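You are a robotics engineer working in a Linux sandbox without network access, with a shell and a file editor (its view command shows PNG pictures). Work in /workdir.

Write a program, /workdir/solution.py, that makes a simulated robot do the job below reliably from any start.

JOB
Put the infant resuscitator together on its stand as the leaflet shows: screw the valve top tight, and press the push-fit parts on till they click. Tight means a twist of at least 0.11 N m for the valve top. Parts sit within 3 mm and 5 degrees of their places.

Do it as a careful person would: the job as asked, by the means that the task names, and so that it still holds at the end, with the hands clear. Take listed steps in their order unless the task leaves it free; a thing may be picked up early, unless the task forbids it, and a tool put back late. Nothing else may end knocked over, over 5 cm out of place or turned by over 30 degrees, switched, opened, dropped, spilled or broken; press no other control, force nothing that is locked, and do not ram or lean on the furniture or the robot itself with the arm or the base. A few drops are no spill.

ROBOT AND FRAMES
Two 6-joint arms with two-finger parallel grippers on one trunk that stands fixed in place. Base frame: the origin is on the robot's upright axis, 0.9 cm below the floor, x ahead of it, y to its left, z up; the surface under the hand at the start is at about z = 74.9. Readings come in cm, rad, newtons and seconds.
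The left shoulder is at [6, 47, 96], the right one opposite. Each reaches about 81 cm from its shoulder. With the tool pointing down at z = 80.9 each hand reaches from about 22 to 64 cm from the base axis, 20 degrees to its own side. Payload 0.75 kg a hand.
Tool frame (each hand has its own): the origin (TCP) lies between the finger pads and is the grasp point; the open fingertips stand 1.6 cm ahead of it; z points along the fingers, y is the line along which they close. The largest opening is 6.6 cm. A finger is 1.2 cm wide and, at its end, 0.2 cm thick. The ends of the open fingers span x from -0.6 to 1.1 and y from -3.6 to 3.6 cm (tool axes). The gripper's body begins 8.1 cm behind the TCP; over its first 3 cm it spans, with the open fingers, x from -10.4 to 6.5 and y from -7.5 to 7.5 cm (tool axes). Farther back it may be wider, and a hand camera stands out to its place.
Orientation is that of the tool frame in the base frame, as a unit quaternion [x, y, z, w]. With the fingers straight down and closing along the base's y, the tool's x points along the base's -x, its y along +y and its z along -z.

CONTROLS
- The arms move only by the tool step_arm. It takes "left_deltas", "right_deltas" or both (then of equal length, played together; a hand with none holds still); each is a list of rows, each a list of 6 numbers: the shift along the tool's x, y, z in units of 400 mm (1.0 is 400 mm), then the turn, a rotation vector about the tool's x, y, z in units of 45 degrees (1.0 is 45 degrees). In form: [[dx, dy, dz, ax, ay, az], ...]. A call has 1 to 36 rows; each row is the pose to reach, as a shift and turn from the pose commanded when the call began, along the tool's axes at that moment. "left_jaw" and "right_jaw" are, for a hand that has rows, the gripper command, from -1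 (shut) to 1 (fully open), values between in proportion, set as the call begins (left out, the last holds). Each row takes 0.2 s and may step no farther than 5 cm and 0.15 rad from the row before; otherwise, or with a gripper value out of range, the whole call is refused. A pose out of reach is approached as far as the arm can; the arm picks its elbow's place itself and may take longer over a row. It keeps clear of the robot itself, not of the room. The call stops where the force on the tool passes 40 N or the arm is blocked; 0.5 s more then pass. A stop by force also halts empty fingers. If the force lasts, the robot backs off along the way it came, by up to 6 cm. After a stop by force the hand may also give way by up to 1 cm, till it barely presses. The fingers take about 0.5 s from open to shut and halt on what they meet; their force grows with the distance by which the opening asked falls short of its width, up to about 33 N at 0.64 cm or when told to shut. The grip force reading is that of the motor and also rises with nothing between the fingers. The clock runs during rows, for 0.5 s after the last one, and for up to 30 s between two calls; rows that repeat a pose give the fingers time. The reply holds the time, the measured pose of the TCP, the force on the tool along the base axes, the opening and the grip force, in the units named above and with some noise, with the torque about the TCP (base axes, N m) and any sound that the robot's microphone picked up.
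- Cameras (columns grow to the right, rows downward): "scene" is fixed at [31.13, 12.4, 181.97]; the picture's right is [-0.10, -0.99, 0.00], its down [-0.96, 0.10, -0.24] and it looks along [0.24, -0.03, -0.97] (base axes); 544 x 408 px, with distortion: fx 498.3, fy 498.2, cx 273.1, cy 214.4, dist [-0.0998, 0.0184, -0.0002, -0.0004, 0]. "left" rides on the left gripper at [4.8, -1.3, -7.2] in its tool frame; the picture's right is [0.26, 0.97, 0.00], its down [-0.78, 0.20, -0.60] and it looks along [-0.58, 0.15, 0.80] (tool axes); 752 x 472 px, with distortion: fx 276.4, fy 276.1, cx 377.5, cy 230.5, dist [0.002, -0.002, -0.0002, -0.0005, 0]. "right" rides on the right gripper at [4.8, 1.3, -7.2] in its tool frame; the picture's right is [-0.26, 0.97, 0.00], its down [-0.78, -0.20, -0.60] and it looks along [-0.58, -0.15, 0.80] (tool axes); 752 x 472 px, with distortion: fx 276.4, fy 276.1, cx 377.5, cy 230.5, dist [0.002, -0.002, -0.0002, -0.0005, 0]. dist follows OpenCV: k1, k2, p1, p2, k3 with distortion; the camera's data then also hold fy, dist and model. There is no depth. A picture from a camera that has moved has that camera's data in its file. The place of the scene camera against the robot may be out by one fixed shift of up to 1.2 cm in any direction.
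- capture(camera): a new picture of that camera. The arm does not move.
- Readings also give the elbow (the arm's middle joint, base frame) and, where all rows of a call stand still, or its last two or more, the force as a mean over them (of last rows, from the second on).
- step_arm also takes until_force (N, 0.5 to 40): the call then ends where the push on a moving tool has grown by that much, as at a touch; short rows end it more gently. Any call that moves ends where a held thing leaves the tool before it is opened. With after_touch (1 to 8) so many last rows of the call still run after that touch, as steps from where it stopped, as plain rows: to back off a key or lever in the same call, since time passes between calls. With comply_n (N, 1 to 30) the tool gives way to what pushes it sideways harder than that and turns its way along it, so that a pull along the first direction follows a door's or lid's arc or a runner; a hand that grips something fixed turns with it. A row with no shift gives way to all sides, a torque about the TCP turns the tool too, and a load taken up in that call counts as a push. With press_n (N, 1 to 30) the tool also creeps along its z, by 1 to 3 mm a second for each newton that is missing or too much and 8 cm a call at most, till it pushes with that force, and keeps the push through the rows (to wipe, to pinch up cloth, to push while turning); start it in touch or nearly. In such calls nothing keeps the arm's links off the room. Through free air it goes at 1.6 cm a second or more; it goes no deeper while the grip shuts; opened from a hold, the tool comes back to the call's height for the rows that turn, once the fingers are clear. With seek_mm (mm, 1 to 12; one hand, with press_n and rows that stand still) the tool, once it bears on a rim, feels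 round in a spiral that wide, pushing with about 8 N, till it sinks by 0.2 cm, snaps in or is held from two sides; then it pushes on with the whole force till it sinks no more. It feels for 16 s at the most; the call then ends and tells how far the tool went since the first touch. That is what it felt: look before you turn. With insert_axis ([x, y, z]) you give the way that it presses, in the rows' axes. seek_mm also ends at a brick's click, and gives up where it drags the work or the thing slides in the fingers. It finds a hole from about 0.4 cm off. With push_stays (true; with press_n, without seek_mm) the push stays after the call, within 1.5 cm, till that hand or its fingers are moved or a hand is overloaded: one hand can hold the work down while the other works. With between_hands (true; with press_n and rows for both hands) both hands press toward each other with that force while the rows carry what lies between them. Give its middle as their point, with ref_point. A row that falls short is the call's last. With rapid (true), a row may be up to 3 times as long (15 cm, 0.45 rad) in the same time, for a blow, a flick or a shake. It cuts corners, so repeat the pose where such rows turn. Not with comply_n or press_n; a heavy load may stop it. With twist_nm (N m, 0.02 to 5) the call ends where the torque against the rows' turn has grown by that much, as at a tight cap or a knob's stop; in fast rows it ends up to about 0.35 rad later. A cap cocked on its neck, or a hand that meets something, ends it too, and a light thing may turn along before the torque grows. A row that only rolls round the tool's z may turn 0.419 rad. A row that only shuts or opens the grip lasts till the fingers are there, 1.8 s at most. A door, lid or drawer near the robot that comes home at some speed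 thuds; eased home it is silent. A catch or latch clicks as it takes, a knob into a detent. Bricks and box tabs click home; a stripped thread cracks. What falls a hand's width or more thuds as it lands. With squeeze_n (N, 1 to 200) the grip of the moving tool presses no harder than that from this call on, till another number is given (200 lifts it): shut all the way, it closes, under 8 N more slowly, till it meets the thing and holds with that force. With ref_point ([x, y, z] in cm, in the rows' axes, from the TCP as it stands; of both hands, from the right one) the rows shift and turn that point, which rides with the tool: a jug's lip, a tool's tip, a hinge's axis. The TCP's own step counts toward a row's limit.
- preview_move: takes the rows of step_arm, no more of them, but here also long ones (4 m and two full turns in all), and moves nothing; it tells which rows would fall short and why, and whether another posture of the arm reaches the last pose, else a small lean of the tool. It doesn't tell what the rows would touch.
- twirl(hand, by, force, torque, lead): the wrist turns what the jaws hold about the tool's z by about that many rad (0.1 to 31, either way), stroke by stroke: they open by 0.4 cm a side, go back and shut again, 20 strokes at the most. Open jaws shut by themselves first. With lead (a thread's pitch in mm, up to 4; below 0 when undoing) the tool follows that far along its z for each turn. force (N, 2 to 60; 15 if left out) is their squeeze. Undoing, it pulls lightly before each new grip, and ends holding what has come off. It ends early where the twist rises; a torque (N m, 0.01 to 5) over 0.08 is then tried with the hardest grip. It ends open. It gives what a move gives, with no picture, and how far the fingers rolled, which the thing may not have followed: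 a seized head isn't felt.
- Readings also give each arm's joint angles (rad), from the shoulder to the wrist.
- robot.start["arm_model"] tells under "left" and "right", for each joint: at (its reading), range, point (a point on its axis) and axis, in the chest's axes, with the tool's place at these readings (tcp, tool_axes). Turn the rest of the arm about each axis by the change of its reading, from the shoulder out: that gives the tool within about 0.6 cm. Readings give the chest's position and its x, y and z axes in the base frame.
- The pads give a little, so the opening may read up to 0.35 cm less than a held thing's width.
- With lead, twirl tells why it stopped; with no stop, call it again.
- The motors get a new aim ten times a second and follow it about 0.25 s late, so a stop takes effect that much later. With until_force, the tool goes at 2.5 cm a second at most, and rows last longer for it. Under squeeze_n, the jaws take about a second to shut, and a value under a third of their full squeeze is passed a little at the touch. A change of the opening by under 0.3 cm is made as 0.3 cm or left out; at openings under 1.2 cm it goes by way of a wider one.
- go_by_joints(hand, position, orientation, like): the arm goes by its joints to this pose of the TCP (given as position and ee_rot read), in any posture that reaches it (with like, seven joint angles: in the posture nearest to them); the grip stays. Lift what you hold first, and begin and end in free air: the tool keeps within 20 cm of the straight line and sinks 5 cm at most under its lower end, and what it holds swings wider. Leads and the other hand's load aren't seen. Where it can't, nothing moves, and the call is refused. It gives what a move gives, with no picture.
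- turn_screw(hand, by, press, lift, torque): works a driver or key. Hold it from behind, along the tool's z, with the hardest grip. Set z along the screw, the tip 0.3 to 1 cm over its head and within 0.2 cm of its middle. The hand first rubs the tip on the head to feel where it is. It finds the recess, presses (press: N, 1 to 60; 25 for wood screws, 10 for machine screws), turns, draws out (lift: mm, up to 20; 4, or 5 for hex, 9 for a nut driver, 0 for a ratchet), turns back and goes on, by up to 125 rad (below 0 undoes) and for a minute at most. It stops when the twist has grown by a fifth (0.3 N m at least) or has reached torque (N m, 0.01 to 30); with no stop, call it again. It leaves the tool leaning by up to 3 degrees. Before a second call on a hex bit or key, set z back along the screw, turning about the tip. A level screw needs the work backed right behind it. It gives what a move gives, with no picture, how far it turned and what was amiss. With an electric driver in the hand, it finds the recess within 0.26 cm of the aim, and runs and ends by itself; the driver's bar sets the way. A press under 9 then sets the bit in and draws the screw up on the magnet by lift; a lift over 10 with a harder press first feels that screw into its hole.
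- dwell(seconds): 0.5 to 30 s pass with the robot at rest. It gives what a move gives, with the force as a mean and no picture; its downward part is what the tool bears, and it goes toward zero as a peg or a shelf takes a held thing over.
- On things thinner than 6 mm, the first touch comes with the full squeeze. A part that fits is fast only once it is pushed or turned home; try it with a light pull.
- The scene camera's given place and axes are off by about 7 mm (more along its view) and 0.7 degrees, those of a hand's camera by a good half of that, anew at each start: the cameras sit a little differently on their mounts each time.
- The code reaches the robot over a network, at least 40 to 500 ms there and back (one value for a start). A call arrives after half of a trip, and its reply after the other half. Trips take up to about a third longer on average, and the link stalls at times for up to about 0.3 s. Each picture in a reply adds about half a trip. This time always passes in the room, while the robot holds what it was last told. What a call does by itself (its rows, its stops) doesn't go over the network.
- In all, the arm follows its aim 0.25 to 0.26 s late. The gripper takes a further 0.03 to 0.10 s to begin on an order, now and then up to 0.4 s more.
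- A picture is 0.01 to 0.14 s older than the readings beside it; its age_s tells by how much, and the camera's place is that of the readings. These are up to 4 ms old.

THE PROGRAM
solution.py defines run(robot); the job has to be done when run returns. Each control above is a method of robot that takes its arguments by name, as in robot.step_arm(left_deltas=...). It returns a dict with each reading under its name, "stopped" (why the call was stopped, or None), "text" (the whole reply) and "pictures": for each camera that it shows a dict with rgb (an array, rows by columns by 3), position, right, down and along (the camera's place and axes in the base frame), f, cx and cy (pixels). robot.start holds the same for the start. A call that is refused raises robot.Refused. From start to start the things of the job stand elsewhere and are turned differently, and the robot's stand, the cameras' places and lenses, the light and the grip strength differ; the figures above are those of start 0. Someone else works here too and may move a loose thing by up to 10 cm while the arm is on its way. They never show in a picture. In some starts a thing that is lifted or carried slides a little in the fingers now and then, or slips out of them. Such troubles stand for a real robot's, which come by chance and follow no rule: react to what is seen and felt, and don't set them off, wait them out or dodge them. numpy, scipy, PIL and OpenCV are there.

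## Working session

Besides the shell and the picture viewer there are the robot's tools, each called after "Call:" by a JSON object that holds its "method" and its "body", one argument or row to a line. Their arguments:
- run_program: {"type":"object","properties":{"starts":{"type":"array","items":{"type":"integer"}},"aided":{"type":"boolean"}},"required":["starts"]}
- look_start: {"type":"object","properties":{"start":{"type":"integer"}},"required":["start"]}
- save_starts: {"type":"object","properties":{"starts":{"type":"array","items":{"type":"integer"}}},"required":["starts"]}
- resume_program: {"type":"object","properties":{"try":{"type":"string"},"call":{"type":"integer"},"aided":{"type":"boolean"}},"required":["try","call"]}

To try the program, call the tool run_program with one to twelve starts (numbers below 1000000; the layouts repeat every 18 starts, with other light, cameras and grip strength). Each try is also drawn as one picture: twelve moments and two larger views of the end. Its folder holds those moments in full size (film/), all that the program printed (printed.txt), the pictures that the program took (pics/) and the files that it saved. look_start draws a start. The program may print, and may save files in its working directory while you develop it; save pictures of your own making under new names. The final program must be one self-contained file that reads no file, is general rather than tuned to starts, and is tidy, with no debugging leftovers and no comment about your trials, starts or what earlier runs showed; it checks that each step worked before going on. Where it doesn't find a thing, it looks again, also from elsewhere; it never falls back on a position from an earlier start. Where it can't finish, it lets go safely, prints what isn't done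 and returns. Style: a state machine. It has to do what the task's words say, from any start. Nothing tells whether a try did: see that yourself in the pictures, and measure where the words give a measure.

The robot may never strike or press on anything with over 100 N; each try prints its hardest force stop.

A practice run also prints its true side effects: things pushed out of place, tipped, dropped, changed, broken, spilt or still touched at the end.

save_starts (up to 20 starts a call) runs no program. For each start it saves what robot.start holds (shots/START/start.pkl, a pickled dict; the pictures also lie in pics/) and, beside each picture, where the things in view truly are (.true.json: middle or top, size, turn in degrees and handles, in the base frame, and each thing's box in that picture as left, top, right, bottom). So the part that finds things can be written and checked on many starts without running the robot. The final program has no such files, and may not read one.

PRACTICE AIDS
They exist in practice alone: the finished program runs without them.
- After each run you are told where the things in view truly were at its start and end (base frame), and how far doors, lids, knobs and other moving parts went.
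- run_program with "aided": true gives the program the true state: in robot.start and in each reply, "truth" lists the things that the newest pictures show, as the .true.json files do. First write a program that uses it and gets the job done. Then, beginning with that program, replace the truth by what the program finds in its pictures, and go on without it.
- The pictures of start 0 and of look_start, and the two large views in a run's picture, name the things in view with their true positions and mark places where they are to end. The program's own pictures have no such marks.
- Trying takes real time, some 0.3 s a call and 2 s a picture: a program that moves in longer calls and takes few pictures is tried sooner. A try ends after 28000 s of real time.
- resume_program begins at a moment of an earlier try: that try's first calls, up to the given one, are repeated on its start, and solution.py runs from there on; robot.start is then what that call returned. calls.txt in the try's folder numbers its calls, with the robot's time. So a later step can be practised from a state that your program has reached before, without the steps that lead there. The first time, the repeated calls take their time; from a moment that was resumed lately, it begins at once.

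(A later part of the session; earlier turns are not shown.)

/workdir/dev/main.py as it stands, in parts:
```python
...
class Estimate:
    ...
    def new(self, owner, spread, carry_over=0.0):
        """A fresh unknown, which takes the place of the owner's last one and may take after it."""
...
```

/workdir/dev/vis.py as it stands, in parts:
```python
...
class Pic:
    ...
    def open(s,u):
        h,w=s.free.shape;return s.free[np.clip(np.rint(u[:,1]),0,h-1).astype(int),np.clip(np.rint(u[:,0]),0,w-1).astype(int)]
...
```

Call:
{"method": "run_program", "body": {
  "starts": [224,225,226,227,228,229,230,231,232,233,234,235]
}}

```text
start 224: the program ran to its end; ended at 1866 s after 783 calls; force stops 0; side effects: none; picture: runs/052_start224/film.png
truly, at the start (base frame, cm): resuscitator stand middle [50.4, 1.2, 76.8], turned 68.0 degrees; intake housing middle [37.2, 42.6, 78.0], turned 44.0 degrees; intake disc middle [61.8, 20.8, 75.6], turned 177.0 degrees; lip valve middle [41.1, -14.7, 76.2], turned -4.0 degrees; membrane ring middle [43.3, -38.1, 76.3], turned -175.0 degrees; resuscitator bag middle [45.4, 31.5, 78.9], turned -9.0 degrees; valve body middle [51.5, 24.6, 77.8], turned -98.0 degrees; valve top middle [44.3, -31.7, 78.3], turned -82.0 degrees; exhaust diverter middle [51.3, -22.4, 76.6], turned 162.0 degrees; face mask middle [55.3, -40.4, 77.8], turned -123.0 degrees; pressure limiter middle [44.6, -21.6, 76.8], turned 145.0 degrees; bag parts tray middle [48.3, 30.6, 75.7], turned -98.0 degrees; valve parts tray middle [49.8, -30.9, 75.7], turned -82.0 degrees
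truly, at the end (base frame, cm): resuscitator stand middle [40.2, 3.9, 76.8], turned 67.0 degrees; lip valve middle [40.2, 3.9, 96.3], turned -59.0 degrees; resuscitator bag middle [40.2, 3.9, 86.3], turned 131.0 degrees; valve body middle [39.5, 2.0, 93.6], turned -111.0 degrees; valve top middle [40.2, 3.9, 97.1], turned -119.0 degrees; exhaust diverter middle [40.4, 4.4, 96.9], turned -110.0 degrees; face mask middle [40.2, 3.9, 99.7], turned -137.0 degrees; pressure limiter middle [38.4, -0.8, 95.6], turned -123.0 degrees; bag parts tray middle [48.3, 30.6, 75.7], turned -98.0 degrees; valve parts tray middle [49.8, -30.9, 75.7], turned -82.0 degrees; theatre towel middle [65.0, -59.9, 77.2], its own corners [[62.9, -61.9, 75.0], [59.3, -70.5, 78.2], [68.1, -67.0, 78.8], [69.4, -52.4, 75.0]], 19% lying open
The resuscitator is put together.

start 225: the program ran to its end; ended at 1928 s after 837 calls; force stops 0; side effects: none; picture: runs/052_start225/film.png
truly, at the start (base frame, cm): resuscitator stand middle [47.0, -3.9, 75.3], turned -5.0 degrees; intake housing middle [32.3, 28.0, 77.3], turned 20.0 degrees; intake disc middle [47.9, 33.0, 74.9], turned -79.0 degrees; membrane ring middle [29.7, -33.5, 74.8], turned 8.0 degrees; resuscitator bag middle [63.8, 14.5, 76.6], turned 156.0 degrees; valve body middle [43.6, 23.0, 76.3], turned -87.0 degrees; valve top middle [30.1, -21.9, 76.8], turned 12.0 degrees; exhaust diverter middle [38.9, -20.2, 75.1], turned -14.0 degrees; face mask middle [38.6, -41.8, 75.5], turned -29.0 degrees; pressure limiter middle [44.9, -34.9, 74.5], turned 136.0 degrees; valve parts tray middle [33.2, -26.9, 74.2], turned -100.0 degrees; bag parts tray middle [42.6, 28.9, 74.2], turned -114.0 degrees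; resuscitator leaflet middle [67.1, -25.9, 86.8], turned -96.0 degrees
truly, at the end (base frame, cm): resuscitator stand middle [37.1, -3.0, 75.3], turned 1.0 degrees; intake housing middle [37.1, -3.1, 77.8], turned 88.0 degrees; resuscitator bag middle [37.1, -3.1, 84.8], turned -126.0 degrees; face mask middle [37.1, -3.1, 98.2], turned -71.0 degrees; theatre towel middle [45.0, -60.2, 75.7], its own corners [[42.6, -61.9, 73.5], [37.8, -69.9, 76.7], [47.1, -67.8, 77.3], [50.5, -53.5, 73.5]], 19% lying open; bag parts tray middle [42.6, 28.9, 74.2], turned -114.0 degrees; valve parts tray middle [33.2, -26.9, 74.2], turned -100.0 degrees
The resuscitator is put together.

start 226: the program ran to its end; ended at 1678 s after 771 calls; force stops 0; side effects: none; picture: runs/052_start226/film.png
truly, at the start (base frame, cm): resuscitator stand middle [42.9, 1.9, 76.5], turned 24.0 degrees; intake housing middle [41.5, 31.1, 78.5], turned 84.0 degrees; intake disc middle [40.0, 25.0, 76.1], turned -167.0 degrees; lip valve middle [56.7, -16.4, 76.0], turned 69.0 degrees; membrane ring middle [34.6, -35.6, 76.1], turned -81.0 degrees; resuscitator bag middle [50.7, 24.8, 78.6], turned 32.0 degrees; valve body middle [35.9, 42.5, 76.7], turned 54.0 degrees; valve top middle [30.8, -29.2, 78.0], turned 118.0 degrees; exhaust diverter middle [42.5, -26.7, 76.4], turned -102.0 degrees; face mask middle [45.6, -34.9, 77.5], turned 31.0 degrees; pressure limiter middle [55.6, -28.7, 75.8], turned -179.0 degrees; bag parts tray middle [45.9, 28.7, 75.4], turned -103.0 degrees; valve parts tray middle [38.9, -27.6, 75.4], turned -81.0 degrees
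truly, at the end (base frame, cm): resuscitator stand middle [37.2, 2.9, 76.5], turned 22.0 degrees; lip valve middle [37.3, 2.9, 96.0], turned 95.0 degrees; resuscitator bag middle [37.3, 2.9, 86.1], turned 89.0 degrees; valve body middle [38.0, 1.0, 93.4], turned -69.0 degrees; valve top middle [37.3, 2.9, 96.9], turned -69.0 degrees; exhaust diverter middle [37.1, 3.4, 96.6], turned -69.0 degrees; face mask middle [37.3, 2.9, 99.5], turned -13.0 degrees; pressure limiter middle [39.1, -1.8, 95.4], turned -100.0 degrees; valve parts tray middle [38.9, -27.6, 75.4], turned -81.0 degrees; bag parts tray middle [45.9, 28.7, 75.4], turned -103.0 degrees; theatre towel middle [58.0, -59.5, 77.0], its own corners [[55.8, -61.4, 74.8], [51.8, -69.8, 78.0], [60.8, -66.8, 78.5], [62.8, -52.2, 74.8]], 19% lying open
The resuscitator is put together.

start 227: the program ran to its end; ended at 1602 s after 822 calls; force stops 0; side effects: none; picture: runs/052_start227/film.png
truly, at the start (base frame, cm): resuscitator stand middle [49.6, 2.5, 76.1], turned -154.0 degrees; intake housing middle [55.3, 20.5, 78.1], turned 82.0 degrees; intake disc middle [48.4, 31.1, 75.7], turned -87.0 degrees; lip valve middle [61.3, -25.7, 76.3], turned 179.0 degrees; membrane ring middle [51.0, -40.3, 75.6], turned -172.0 degrees; resuscitator bag middle [55.8, 31.9, 78.2], turned -172.0 degrees; valve body middle [64.4, 20.2, 77.1], turned 7.0 degrees; valve top middle [44.2, -30.2, 77.6], turned -115.0 degrees; exhaust diverter middle [54.7, -25.8, 75.9], turned -119.0 degrees; face mask middle [61.5, -38.1, 77.1], turned -51.0 degrees; pressure limiter middle [44.1, -23.0, 76.1], turned -161.0 degrees; valve parts tray middle [52.7, -32.3, 75.0], turned -86.0 degrees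; resuscitator leaflet middle [84.3, -18.9, 87.5], turned -98.0 degrees
truly, at the end (base frame, cm): resuscitator stand middle [42.3, -4.8, 76.1], turned -153.0 degrees; intake housing middle [42.4, -4.8, 78.6], turned 55.0 degrees; resuscitator bag middle [42.4, -4.8, 85.6], turned 86.0 degrees; valve body middle [43.3, -6.5, 92.9], turned -62.0 degrees; valve top middle [42.4, -4.8, 96.4], turned -95.0 degrees; exhaust diverter middle [42.1, -4.3, 96.2], turned -60.0 degrees; face mask middle [42.4, -4.8, 99.0], turned -11.0 degrees; valve parts tray middle [52.7, -32.3, 75.0], turned -86.0 degrees; bag parts tray middle [54.1, 28.6, 75.0], turned -91.0 degrees; theatre towel middle [65.3, -59.4, 76.5], its own corners [[63.1, -61.3, 74.3], [59.2, -69.8, 77.5], [68.2, -66.7, 78.1], [69.9, -52.0, 74.3]], 19% lying open
The resuscitator is put together.

start 228: the program ran to its end; ended at 1824 s after 875 calls; force stops 0; side effects: none; picture: runs/052_start228/film.png
truly, at the start (base frame, cm): resuscitator stand middle [41.7, 14.4, 74.9], turned 20.0 degrees; intake housing middle [54.1, 26.7, 76.1], turned 160.0 degrees; intake disc middle [37.7, 46.8, 74.5], turned 50.0 degrees; lip valve middle [55.9, -19.5, 75.1], turned 71.0 degrees; membrane ring middle [50.6, -9.7, 74.4], turned -3.0 degrees; resuscitator bag middle [57.2, 42.5, 76.2], turned -10.0 degrees; valve body middle [29.9, 42.6, 75.9], turned 154.0 degrees; valve top middle [47.9, -17.5, 76.4], turned -167.0 degrees; exhaust diverter middle [61.6, -9.6, 74.7], turned 71.0 degrees; face mask middle [63.9, -25.1, 75.9], turned -158.0 degrees; pressure limiter middle [48.8, -28.2, 74.9], turned 90.0 degrees; bag parts tray middle [40.7, 38.4, 73.8], turned -85.0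 degrees
truly, at the end (base frame, cm): resuscitator stand middle [37.6, 3.3, 74.9], turned 19.0 degrees; resuscitator bag middle [37.6, 3.3, 84.4], turned 72.0 degrees; valve body middle [38.3, 1.4, 91.7], turned -70.0 degrees; valve top middle [37.6, 3.3, 95.2], turned -132.0 degrees; exhaust diverter middle [37.4, 3.8, 95.0], turned -70.0 degrees; face mask middle [37.6, 3.3, 97.8], turned -130.0 degrees; pressure limiter middle [39.3, -1.5, 93.7], turned -125.0 degrees; bag parts tray middle [40.6, 38.4, 73.8], turned -85.0 degrees
The resuscitator is put together.

start 229: the program ran to its end; ended at 2069 s after 904 calls; force stops 0; side effects: none; picture: runs/052_start229/film.png
truly, at the start (base frame, cm): resuscitator stand middle [57.3, -2.2, 75.0], turned -50.0 degrees; intake housing middle [48.6, 29.6, 77.0], turned 83.0 degrees; intake disc middle [66.4, 23.6, 73.8], turned -14.0 degrees; lip valve middle [56.8, -20.3, 74.5], turned 113.0 degrees; membrane ring middle [53.7, -39.0, 74.6], turned 156.0 degrees; resuscitator bag middle [58.4, 34.0, 77.1], turned 125.0 degrees; valve body middle [49.1, 16.4, 76.0], turned -39.0 degrees; valve top middle [45.5, -33.2, 76.5], turned -96.0 degrees; exhaust diverter middle [58.9, -29.1, 74.9], turned 87.0 degrees; face mask middle [55.2, -48.0, 75.2], turned -144.0 degrees; pressure limiter middle [51.3, -25.3, 75.1], turned -124.0 degrees; valve parts tray middle [51.0, -33.7, 73.9], turned -96.0 degrees; bag parts tray middle [53.2, 25.8, 73.9], turned -77.0 degrees
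truly, at the end (base frame, cm): resuscitator stand middle [45.9, -9.3, 75.0], turned -50.0 degrees; intake housing middle [45.9, -9.3, 77.5], turned -14.0 degrees; resuscitator bag middle [45.9, -9.3, 84.5], turned 145.0 degrees; valve body middle [44.3, -10.6, 91.8], turned -140.0 degrees; valve top middle [45.9, -9.3, 95.3], turned 3.0 degrees; exhaust diverter middle [46.3, -8.9, 95.1], turned -140.0 degrees; face mask middle [45.9, -9.3, 97.9], turned -89.0 degrees; pressure limiter middle [42.0, -12.5, 93.8], turned 162.0 degrees; valve parts tray middle [51.0, -33.7, 73.9], turned -96.0 degrees; bag parts tray middle [52.4, 25.8, 73.9], turned -78.0 degrees
pick: the fingers do not get down to the intake disc
pick: the fingers do not get down to the intake disc
The resuscitator is put together.

start 230: the program ran to its end; ended at 1923 s after 863 calls; force stops 0; side effects: none; picture: runs/052_start230/film.png
truly, at the start (base frame, cm): resuscitator stand middle [51.3, 8.3, 76.5], turned -147.0 degrees; intake housing middle [38.3, 32.2, 78.5], turned 42.0 degrees; intake disc middle [37.7, 49.0, 76.1], turned -9.0 degrees; lip valve middle [41.6, -8.1, 76.0], turned -170.0 degrees; membrane ring middle [32.8, -29.4, 75.3], turned 21.0 degrees; resuscitator bag middle [49.6, 45.7, 78.6], turned -124.0 degrees; valve body middle [37.5, 41.9, 77.5], turned 63.0 degrees; valve top middle [40.2, -24.0, 78.0], turned -85.0 degrees; exhaust diverter middle [51.9, -14.5, 76.4], turned 145.0 degrees; face mask middle [42.4, -32.0, 77.5], turned -109.0 degrees; pressure limiter middle [59.2, -41.3, 75.8], turned 102.0 degrees; valve parts tray middle [45.7, -23.6, 75.4], turned -85.0 degrees; bag parts tray middle [42.6, 38.0, 75.4],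 turned -97.0 degrees
truly, at the end (base frame, cm): resuscitator stand middle [37.1, 2.4, 76.5], turned -150.0 degrees; intake housing middle [37.1, 2.4, 79.0], turned 14.0 degrees; resuscitator bag middle [37.1, 2.4, 86.0], turned 134.0 degrees; valve body middle [38.1, 0.6, 93.3], turned -59.0 degrees; valve top middle [37.1, 2.4, 96.8], turned 14.0 degrees; exhaust diverter middle [36.8, 2.9, 96.6], turned -60.0 degrees; face mask middle [37.1, 2.4, 99.5], turned 17.0 degrees; pressure limiter middle [39.6, -1.9, 95.4], turned -37.0 degrees; bag parts tray middle [42.6, 38.0, 75.4], turned -97.0 degrees; valve parts tray middle [45.7, -23.6, 75.4], turned -85.0 degrees; theatre towel middle [63.0, -52.7, 77.0], its own corners [[61.0, -54.8, 74.8], [57.7, -63.5, 78.0], [66.4, -59.8, 78.5], [67.3, -45.1, 74.8]], 19% lying open
The resuscitator is put together.

start 231: the program ran to its end; ended at 1588 s after 822 calls; force stops 0; side effects: none; picture: runs/052_start231/film.png
truly, at the start (base frame, cm): resuscitator stand middle [41.9, -2.7, 76.1], turned 179.0 degrees; intake housing middle [63.6, 22.2, 78.1], turned -136.0 degrees; intake disc middle [48.0, 35.8, 75.7], turned -122.0 degrees; lip valve middle [34.5, -30.5, 75.6], turned 95.0 degrees; membrane ring middle [43.3, -39.6, 75.7], turned -23.0 degrees; resuscitator bag middle [56.1, 36.0, 78.3], turned -100.0 degrees; valve body middle [56.0, 21.9, 77.1], turned -29.0 degrees; valve top middle [45.4, -23.8, 77.6], turned 90.0 degrees; exhaust diverter middle [53.9, -23.0, 76.0], turned -86.0 degrees; face mask middle [59.2, -31.2, 77.1], turned -133.0 degrees; pressure limiter middle [49.0, -31.1, 76.2], turned -173.0 degrees; valve parts tray middle [50.8, -29.3,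 75.0], turned -86.0 degrees; bag parts tray middle [55.3, 27.8, 75.0], turned -77.0 degrees
truly, at the end (base frame, cm): resuscitator stand middle [38.9, -3.8, 76.1], turned -178.0 degrees; lip valve middle [39.0, -3.8, 95.6], turned -106.0 degrees; resuscitator bag middle [38.9, -3.8, 85.6], turned 76.0 degrees; valve body middle [39.0, -5.8, 92.9], turned -87.0 degrees; valve top middle [38.9, -3.8, 96.4], turned 114.0 degrees; exhaust diverter middle [38.9, -3.2, 96.2], turned -85.0 degrees; face mask middle [38.9, -3.8, 99.1], turned -95.0 degrees; pressure limiter middle [39.2, -8.8, 94.9], turned -70.0 degrees; valve parts tray middle [50.8, -29.3, 75.0], turned -86.0 degrees; bag parts tray middle [55.3, 27.8, 75.0], turned -77.0 degrees; theatre towel middle [62.3, -59.6, 76.5], its own corners [[60.1, -61.5, 74.4], [56.1, -69.9, 77.5], [65.1, -66.9, 78.1], [67.0, -52.3, 74.4]], 19% lying open
The resuscitator is put together.

start 232: the program ran to its end; ended at 1630 s after 760 calls; force stops 0; side effects: none; picture: runs/052_start232/film.png
truly, at the start (base frame, cm): resuscitator stand middle [50.6, -3.5, 75.6], turned -121.0 degrees; intake housing middle [62.3, 28.5, 76.8], turned 151.0 degrees; intake disc middle [39.3, 29.6, 75.2], turned -77.0 degrees; lip valve middle [41.5, -27.6, 75.9], turned 10.0 degrees; membrane ring middle [48.7, -40.7, 75.1], turned -8.0 degrees; resuscitator bag middle [47.8, 31.3, 77.7], turned -43.0 degrees; valve body middle [45.6, 20.8, 76.6], turned -71.0 degrees; valve top middle [44.7, -34.6, 77.1], turned -84.0 degrees; exhaust diverter middle [53.0, -27.5, 75.4], turned -84.0 degrees; face mask middle [58.7, -47.3, 75.8], turned 128.0 degrees; pressure limiter middle [58.2, -29.2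, 75.6], turned -143.0 degrees; bag parts tray middle [44.3, 26.7, 74.5], turned -100.0 degrees; valve parts tray middle [50.2, -33.9, 74.5], turned -84.0 degrees
truly, at the end (base frame, cm): resuscitator stand middle [41.1, -5.3, 75.6], turned -125.0 degrees; intake housing middle [41.1, -5.3, 78.1], turned 120.0 degrees; resuscitator bag middle [41.1, -5.3, 85.1], turned 133.0 degrees; valve body middle [39.9, -6.9, 92.4], turned -127.0 degrees; valve top middle [41.1, -5.3, 95.9], turned -133.0 degrees; exhaust diverter middle [41.4, -4.9, 95.7], turned -126.0 degrees; face mask middle [41.1, -5.3, 98.5], turned -175.0 degrees; pressure limiter middle [38.1, -9.3, 94.4], turned 161.0 degrees; valve parts tray middle [50.2, -33.9, 74.5], turned -84.0 degrees; bag parts tray middle [44.3, 26.7, 74.5], turned -100.0 degrees; theatre towel middle [63.6, -64.7, 76.0], its own corners [[61.5, -66.7, 73.9], [57.8, -75.3, 77.0], [66.7, -72.0, 77.6], [68.2, -57.3, 73.9]], 19% lying open
The resuscitator is put together.

start 233: the program ran to its end; ended at 1815 s after 894 calls; force stops 0; side effects: none; picture: runs/052_start233/film.png
truly, at the start (base frame, cm): resuscitator stand middle [57.4, -11.7, 75.0], turned -92.0 degrees; intake housing middle [46.4, 19.3, 77.0], turned -8.0 degrees; intake disc middle [47.1, 30.8, 74.6], turned 102.0 degrees; lip valve middle [52.9, -44.0, 74.5], turned -44.0 degrees; membrane ring middle [55.8, -33.9, 73.7], turned -116.0 degrees; resuscitator bag middle [58.4, 30.5, 77.1], turned -98.0 degrees; valve body middle [56.8, 17.1, 76.0], turned 93.0 degrees; valve top middle [34.3, -31.1, 76.5], turned -97.0 degrees; exhaust diverter middle [40.3, -24.1, 74.8], turned 81.0 degrees; face mask middle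 [41.5, -37.4, 76.0], turned -45.0 degrees; pressure limiter middle [39.8, -30.1, 75.0], turned 20.0 degrees; valve parts tray middle [39.8, -31.8, 73.9], turned -97.0 degrees; bag parts tray middle [54.6, 24.0, 73.9], turned -103.0 degrees
truly, at the end (base frame, cm): resuscitator stand middle [39.3, -3.6, 75.0], turned -82.0 degrees; resuscitator bag middle [39.3, -3.6, 84.5], turned 100.0 degrees; valve top middle [39.3, -3.6, 95.3], turned 62.0 degrees; exhaust diverter middle [39.2, -3.1, 95.1], turned -82.0 degrees; face mask middle [39.3, -3.6, 97.9], turned -92.0 degrees; pressure limiter middle [39.9, -8.6, 93.8], turned -119.0 degrees; valve parts tray middle [39.8, -31.8, 73.9], turned -97.0 degrees; theatre towel middle [50.8, -70.9, 75.4], its own corners [[48.3, -72.3, 73.3], [42.8, -79.9, 76.4], [52.3, -78.6, 77.0], [56.9, -64.6, 73.3]], 19% lying open; bag parts tray middle [54.6, 24.0, 73.9], turned -103.0 degrees
The resuscitator is put together.

start 234: the program ran to its end; ended at 1715 s after 799 calls; force stops 0; side effects: none; picture: runs/052_start234/film.png
truly, at the start (base frame, cm): resuscitator stand middle [56.5, 13.4, 76.7], turned 157.0 degrees; intake housing middle [38.7, 34.9, 78.7], turned -80.0 degrees; intake disc middle [60.5, 39.0, 75.5], turned 126.0 degrees; lip valve middle [39.9, -12.5, 76.2], turned -172.0 degrees; membrane ring middle [47.8, -31.4, 76.2], turned -90.0 degrees; resuscitator bag middle [37.9, 45.5, 78.8], turned 86.0 degrees; valve body middle [47.6, 38.5, 77.7], turned 79.0 degrees; valve top middle [46.7, -25.3, 78.2], turned 77.0 degrees; exhaust diverter middle [58.2, -21.0, 76.5], turned 48.0 degrees; face mask middle [58.2, -31.5, 77.7], turned 135.0 degrees; pressure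 limiter middle [45.7, -8.0, 75.9], turned 83.0 degrees; valve parts tray middle [53.3, -24.2, 75.6], turned -90.0 degrees; bag parts tray middle [43.1, 41.3, 75.6], turned -80.0 degrees
truly, at the end (base frame, cm): resuscitator stand middle [39.8, 4.4, 76.7], turned 153.0 degrees; resuscitator bag middle [39.7, 4.4, 86.2], turned 158.0 degrees; valve body middle [38.8, 2.6, 93.5], turned -116.0 degrees; valve top middle [39.7, 4.4, 97.0], turned 167.0 degrees; exhaust diverter middle [40.0, 4.9, 96.8], turned -117.0 degrees; face mask middle [39.7, 4.4, 99.6], turned 129.0 degrees; pressure limiter middle [37.5, 0.0, 95.5], turned -124.0 degrees; bag parts tray middle [43.1, 41.3, 75.6], turned -80.0 degrees; valve parts tray middle [53.3, -24.2, 75.6], turned -90.0 degrees
The resuscitator is put together.

start 235: the program ran to its end; ended at 1981 s after 896 calls; force stops 0; side effects: none; picture: runs/052_start235/film.png
truly, at the start (base frame, cm): resuscitator stand middle [40.6, -13.4, 75.9], turned -179.0 degrees; intake housing middle [56.3, 30.0, 77.1], turned 6.0 degrees; intake disc middle [38.0, 28.2, 74.7], turned 171.0 degrees; lip valve middle [31.2, -27.8, 75.3], turned 14.0 degrees; membrane ring middle [30.1, -33.9, 74.6], turned -45.0 degrees; resuscitator bag middle [56.2, 17.0, 78.0], turned 171.0 degrees; valve body middle [48.4, 12.8, 76.9], turned 106.0 degrees; valve top middle [38.5, -42.7, 77.4], turned 137.0 degrees; exhaust diverter middle [47.2, -36.1, 75.7], turned -142.0 degrees; face mask middle [46.9, -55.2, 76.9], turned 92.0 degrees; pressure limiter middle [39.6, -49.1, 75.9], turned 27.0 degrees; bag parts tray middle [50.1, 11.3, 74.8], turned -85.0 degrees; valve parts tray middle [41.9, -44.3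, 74.8], turned -101.0 degrees; resuscitator leaflet middle [71.6, -37.2, 87.3], turned -91.0 degrees
truly, at the end (base frame, cm): resuscitator stand middle [35.0, -11.3, 75.9], turned -166.0 degrees; resuscitator bag middle [35.0, -11.3, 85.4], turned 156.0 degrees; valve body middle [35.5, -13.3, 92.7], turned -75.0 degrees; valve top middle [35.0, -11.3, 96.2], turned 79.0 degrees; exhaust diverter middle [34.8, -10.8, 96.0], turned -74.0 degrees; face mask middle [35.0, -11.3, 98.8], turned 161.0 degrees; pressure limiter middle [36.3, -16.2, 94.7], turned -120.0 degrees; valve parts tray middle [41.9, -44.3, 74.8], turned -101.0 degrees; resuscitator leaflet middle [71.6, -37.2, 87.3], turned -91.0 degrees
calibrate: the stand is no longer where it was
The resuscitator is put together.
```

```bash
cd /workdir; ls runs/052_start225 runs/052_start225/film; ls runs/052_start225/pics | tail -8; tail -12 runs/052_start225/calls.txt
```

```text
runs/052_start225:
calls.txt
film
film.png
pics
printed.txt
solution.py

runs/052_start225/film:
00_0s.png
01_45s.png
02_109s.png
03_209s.png
04_302s.png
05_472s.png
06_651s.png
07_960s.png
08_1123s.png
09_1383s.png
10_1619s.png
11_1928s.png
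877_right.json
877_right.png
879_right.json
879_right.png
881_right.json
881_right.png
896_right.json
896_right.png
826 1891.9 s step_arm
827 1893.3 s step_arm
828 1894.9 s step_arm
829 1896.3 s step_arm
830 1897.9 s step_arm
831 1902.1 s step_arm
832 1909.9 s step_arm
833 1911.9 s step_arm
834 1915.0 s step_arm
835 1918.8 s step_arm
836 1919.2 s capture
837 1927.9 s step_arm
```

View /workdir/runs/052_start225/film.png

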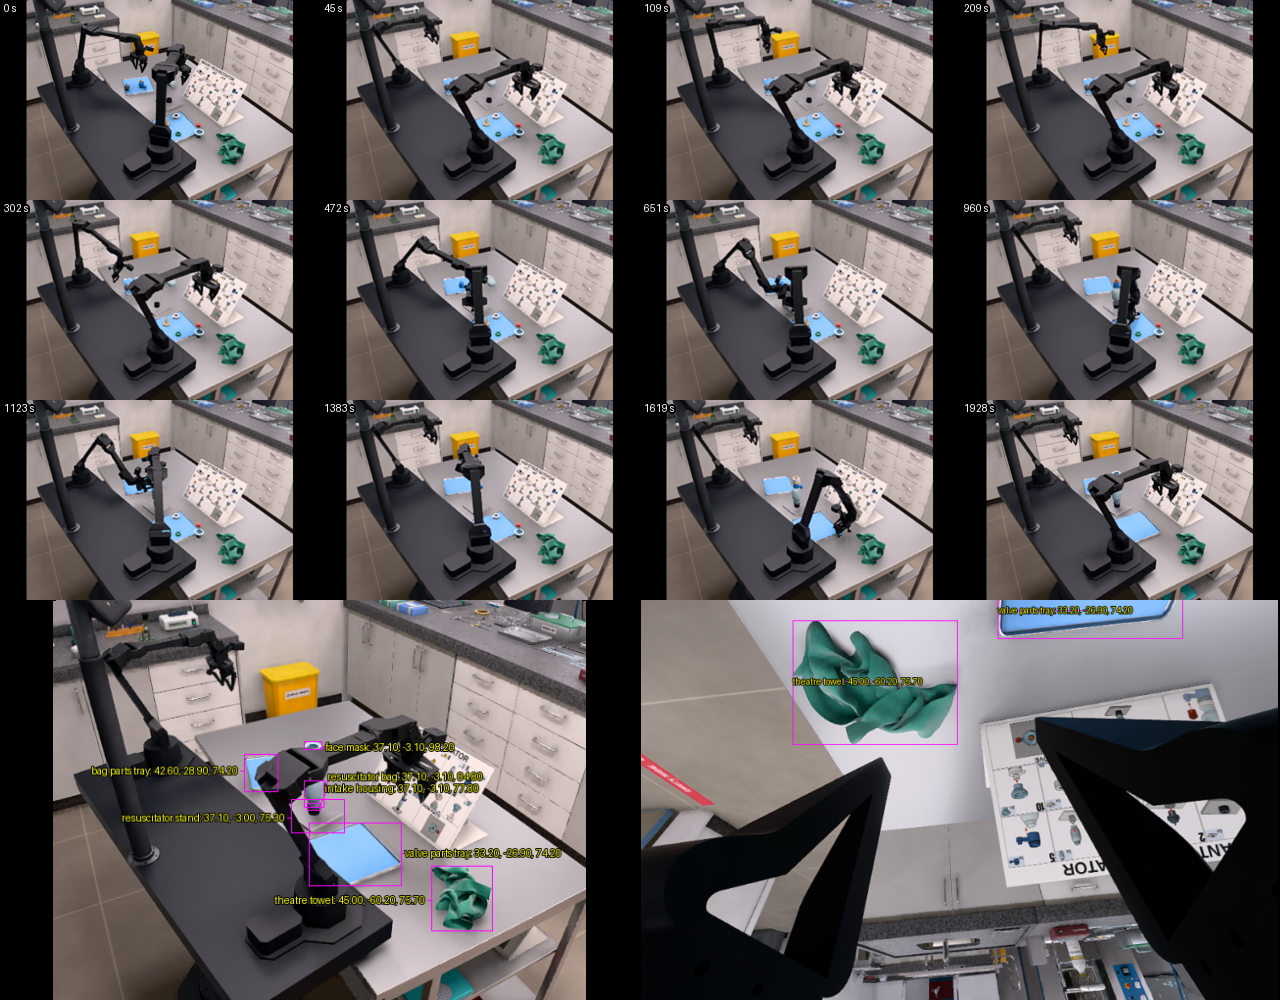

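View /workdir/runs/052_start227/film.png

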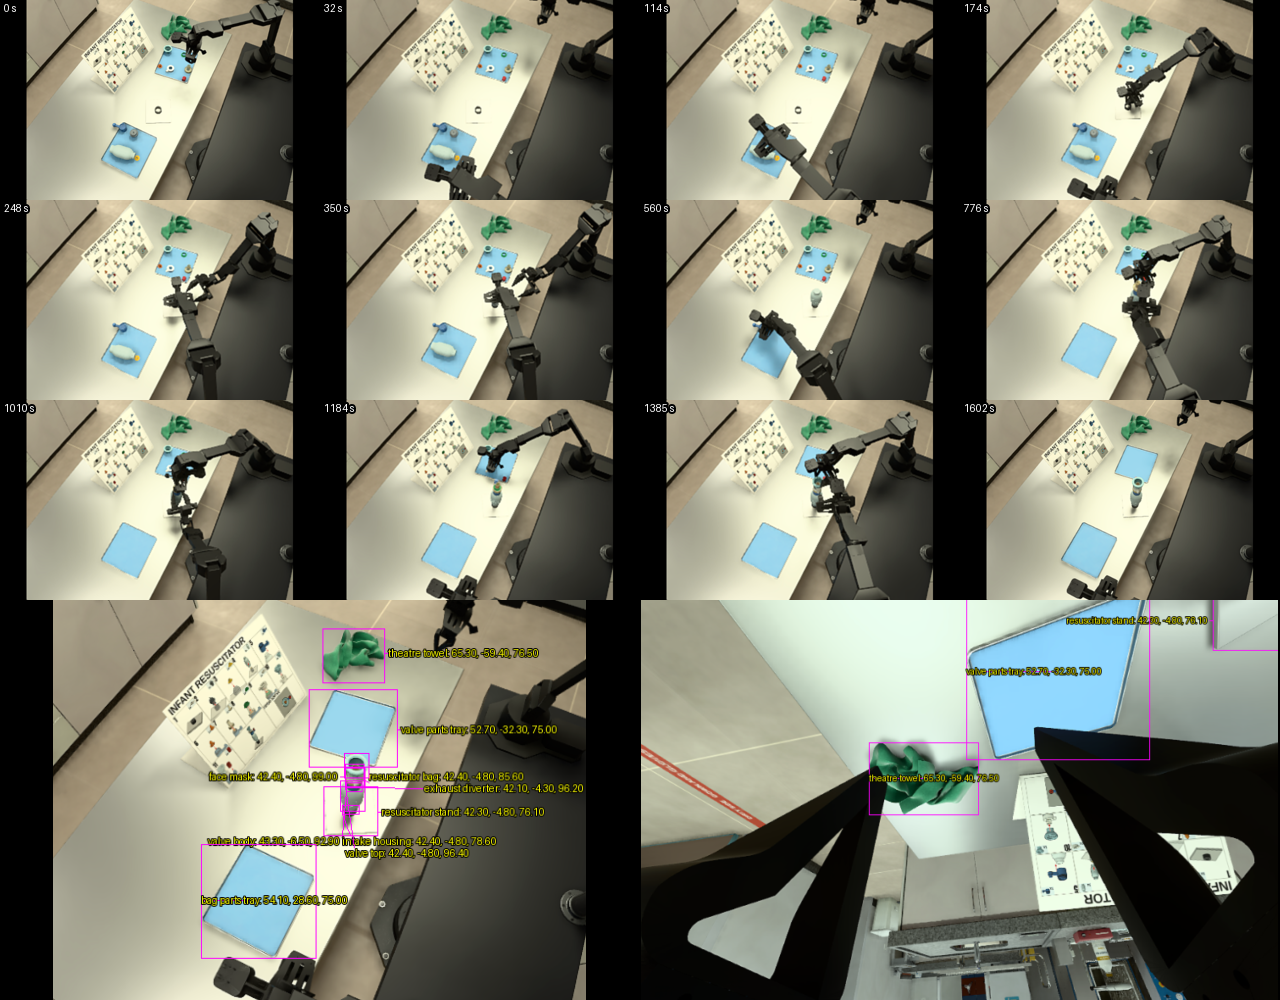

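```bash
cd /workdir; cat dev/pics.py; cat > /tmp/last.py <<'E'
import glob,sys,numpy as np
from PIL import Image, ImageDraw
ims=[]
for s in range(224,236):
    f=sorted(glob.glob(f'runs/052_start{s}/pics/*.png'), key=lambda p:int(p.split('/')[-1].split('_')[0]))[-1]
    im=Image.open(f).convert('RGB').resize((564,354))
    ImageDraw.Draw(im).text((5,5),f'{s} '+f.split('/')[-1],fill=(255,0,0))
    ims.append(im)
sheet=Image.new('RGB',(564*3,354*4))
for i,im in enumerate(ims): sheet.paste(im,(564*(i%3),354*(i//3)))
sheet.save('view/last.png')
E
python /tmp/last.py
```

```text
"pics.py RUN a b [crop]: sheet of an unaided run's pictures by call number"
import cv2,glob,numpy as np,os,sys
d='/workdir/runs/'+sys.argv[1];a,b=int(sys.argv[2]),int(sys.argv[3]);full=len(sys.argv)>4
A=sorted([f for f in glob.glob(d+'/pics/*.png') if not os.path.basename(f).startswith('000_')],key=lambda f:int(os.path.basename(f).split('_')[0]))
C=[int(l.split()[0]) for l in open(d+'/calls.txt') if 'capture' in l]
I=[]
for n,f in zip(C,A):
  if a<=n<=b:
    im=cv2.imread(f)[::-1,::-1];im=(im if full else im[130:470,206:546]).copy();im=cv2.resize((255*(im/255)**.85).astype(np.uint8),(600,376) if full else (300,300),interpolation=cv2.INTER_AREA);cv2.putText(im,'%d %s'%(n,os.path.basename(f)),(2,14),0,.5,(0,0,255),1);I.append(im)
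k=3 if full else 6
while len(I)%k:I.append(I[0]*0)
cv2.imwrite('/workdir/view/a.png',np.vstack([np.hstack(I[i:i+k]) for i in range(0,len(I),k)]))
```

View /workdir/view/last.png

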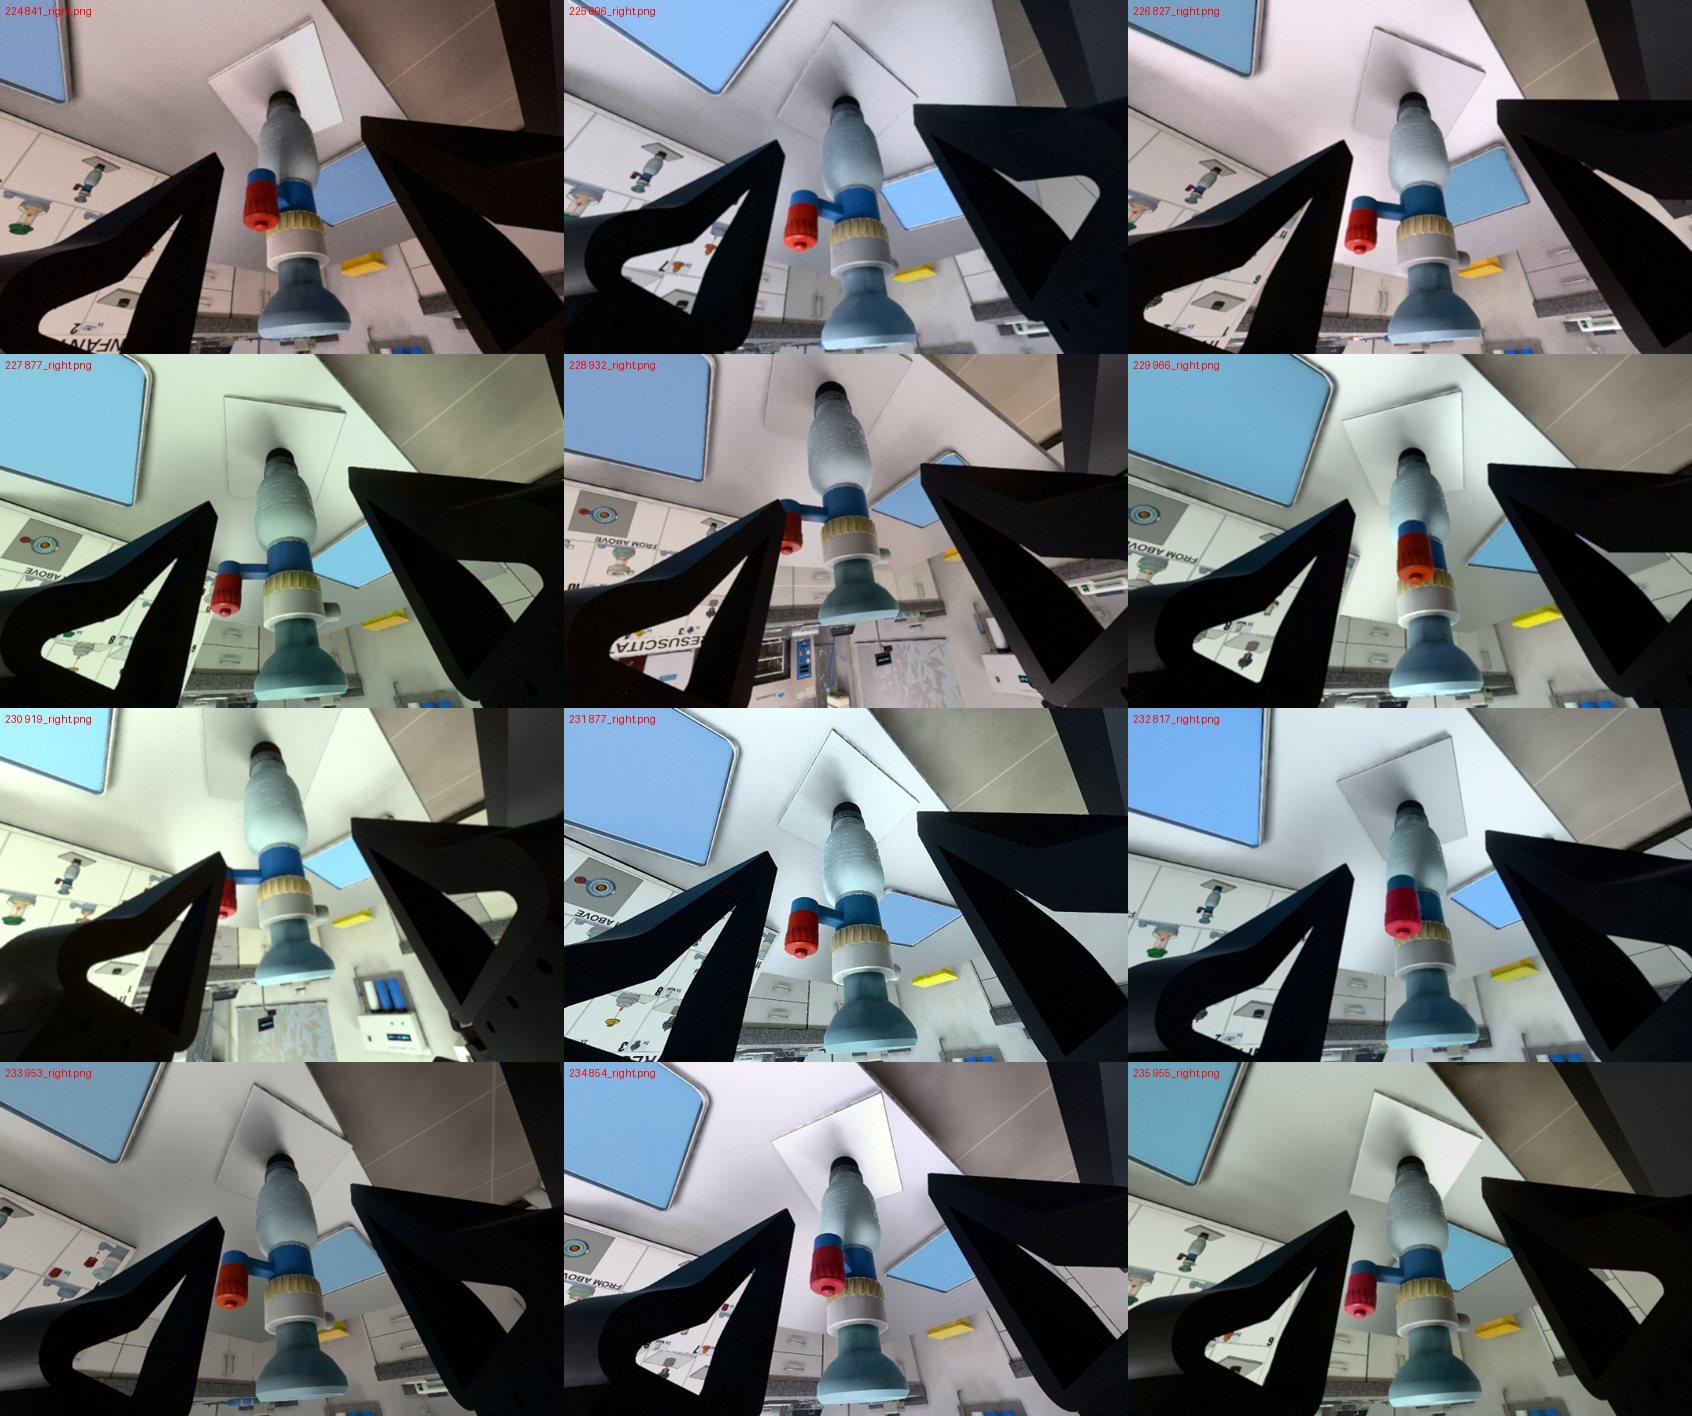

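```bash
cd /workdir; grep -v "step_arm\|capture" runs/052_start229/calls.txt | head -20; echo; grep -v "step_arm\|capture" runs/052_start235/calls.txt | head; head -3 runs/052_start229/calls.txt; grep -n "def arrive" -A22 solution.py
```

```text
1 0.9 s go_by_joints
5 13.1 s go_by_joints
66 213.3 s go_by_joints
161 421.7 s go_by_joints
162 422.8 s go_by_joints
188 497.1 s go_by_joints
189 498.1 s go_by_joints
618 1430.8 s dwell
619 1432.2 s dwell
620 1433.5 s dwell
621 1434.8 s dwell
622 1436.1 s dwell
624 1439.6 s dwell
625 1440.9 s dwell
626 1442.2 s dwell
627 1443.6 s dwell
628 1444.9 s dwell

1 0.8 s go_by_joints
5 14.0 s go_by_joints
47 164.4 s go_by_joints
48 165.4 s go_by_joints
604 1365.0 s dwell
605 1366.2 s dwell
606 1367.4 s dwell
607 1368.6 s dwell
608 1369.9 s dwell
610 1373.3 s dwell
1 0.9 s go_by_joints
2 1.2 s capture
3 7.0 s step_arm
1463:    def arrive(self, pose, point=TIP, tolerance=0.35):
1464-        """Goes to a pose close by, in as many steps as it takes; tells if a point of the tool has got there."""
1465-        for count, short in enumerate((0.1, 0, 0, 0, 0)):
1466-            self.line(shift(z=short) @ pose, 0.15)
1467-            if self.above(pose, point) < 0.4:
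1468-                self.correct(pose, point)
1469-            elif count >= 2:
1470-                break
1471-            if abs(self.above(pose, point)) < 0.14:
1472-                break
1473-        return abs(self.above(pose, point)) < tolerance
1474-
1475-    def press(self, pose, point, most):
1476-        """Pushes down toward a pose, ever harder, until something clicks."""
1477-        clicks = self.arm.link.clicks
1478-        for force in [4, *np.arange(4, most, 3), most]:
1479-            above = self.above(pose, point)
1480-            if self.arm.link.clicks > clicks or above < -0.6:
1481-                break
1482-            if self.arm.drive([self.bearing(shift(z=above) @ pose, -force * UP, point)] * 3):
1483-                break
1484-
1485-    def bearing(self, pose, force, point=TIP):
```

```bash
cd /workdir; python dev/pics.py 052_start229 135 235 full; cp view/a.png view/b.png; python dev/pics.py 052_start235 30 66 full
```

```text
(no output)
```

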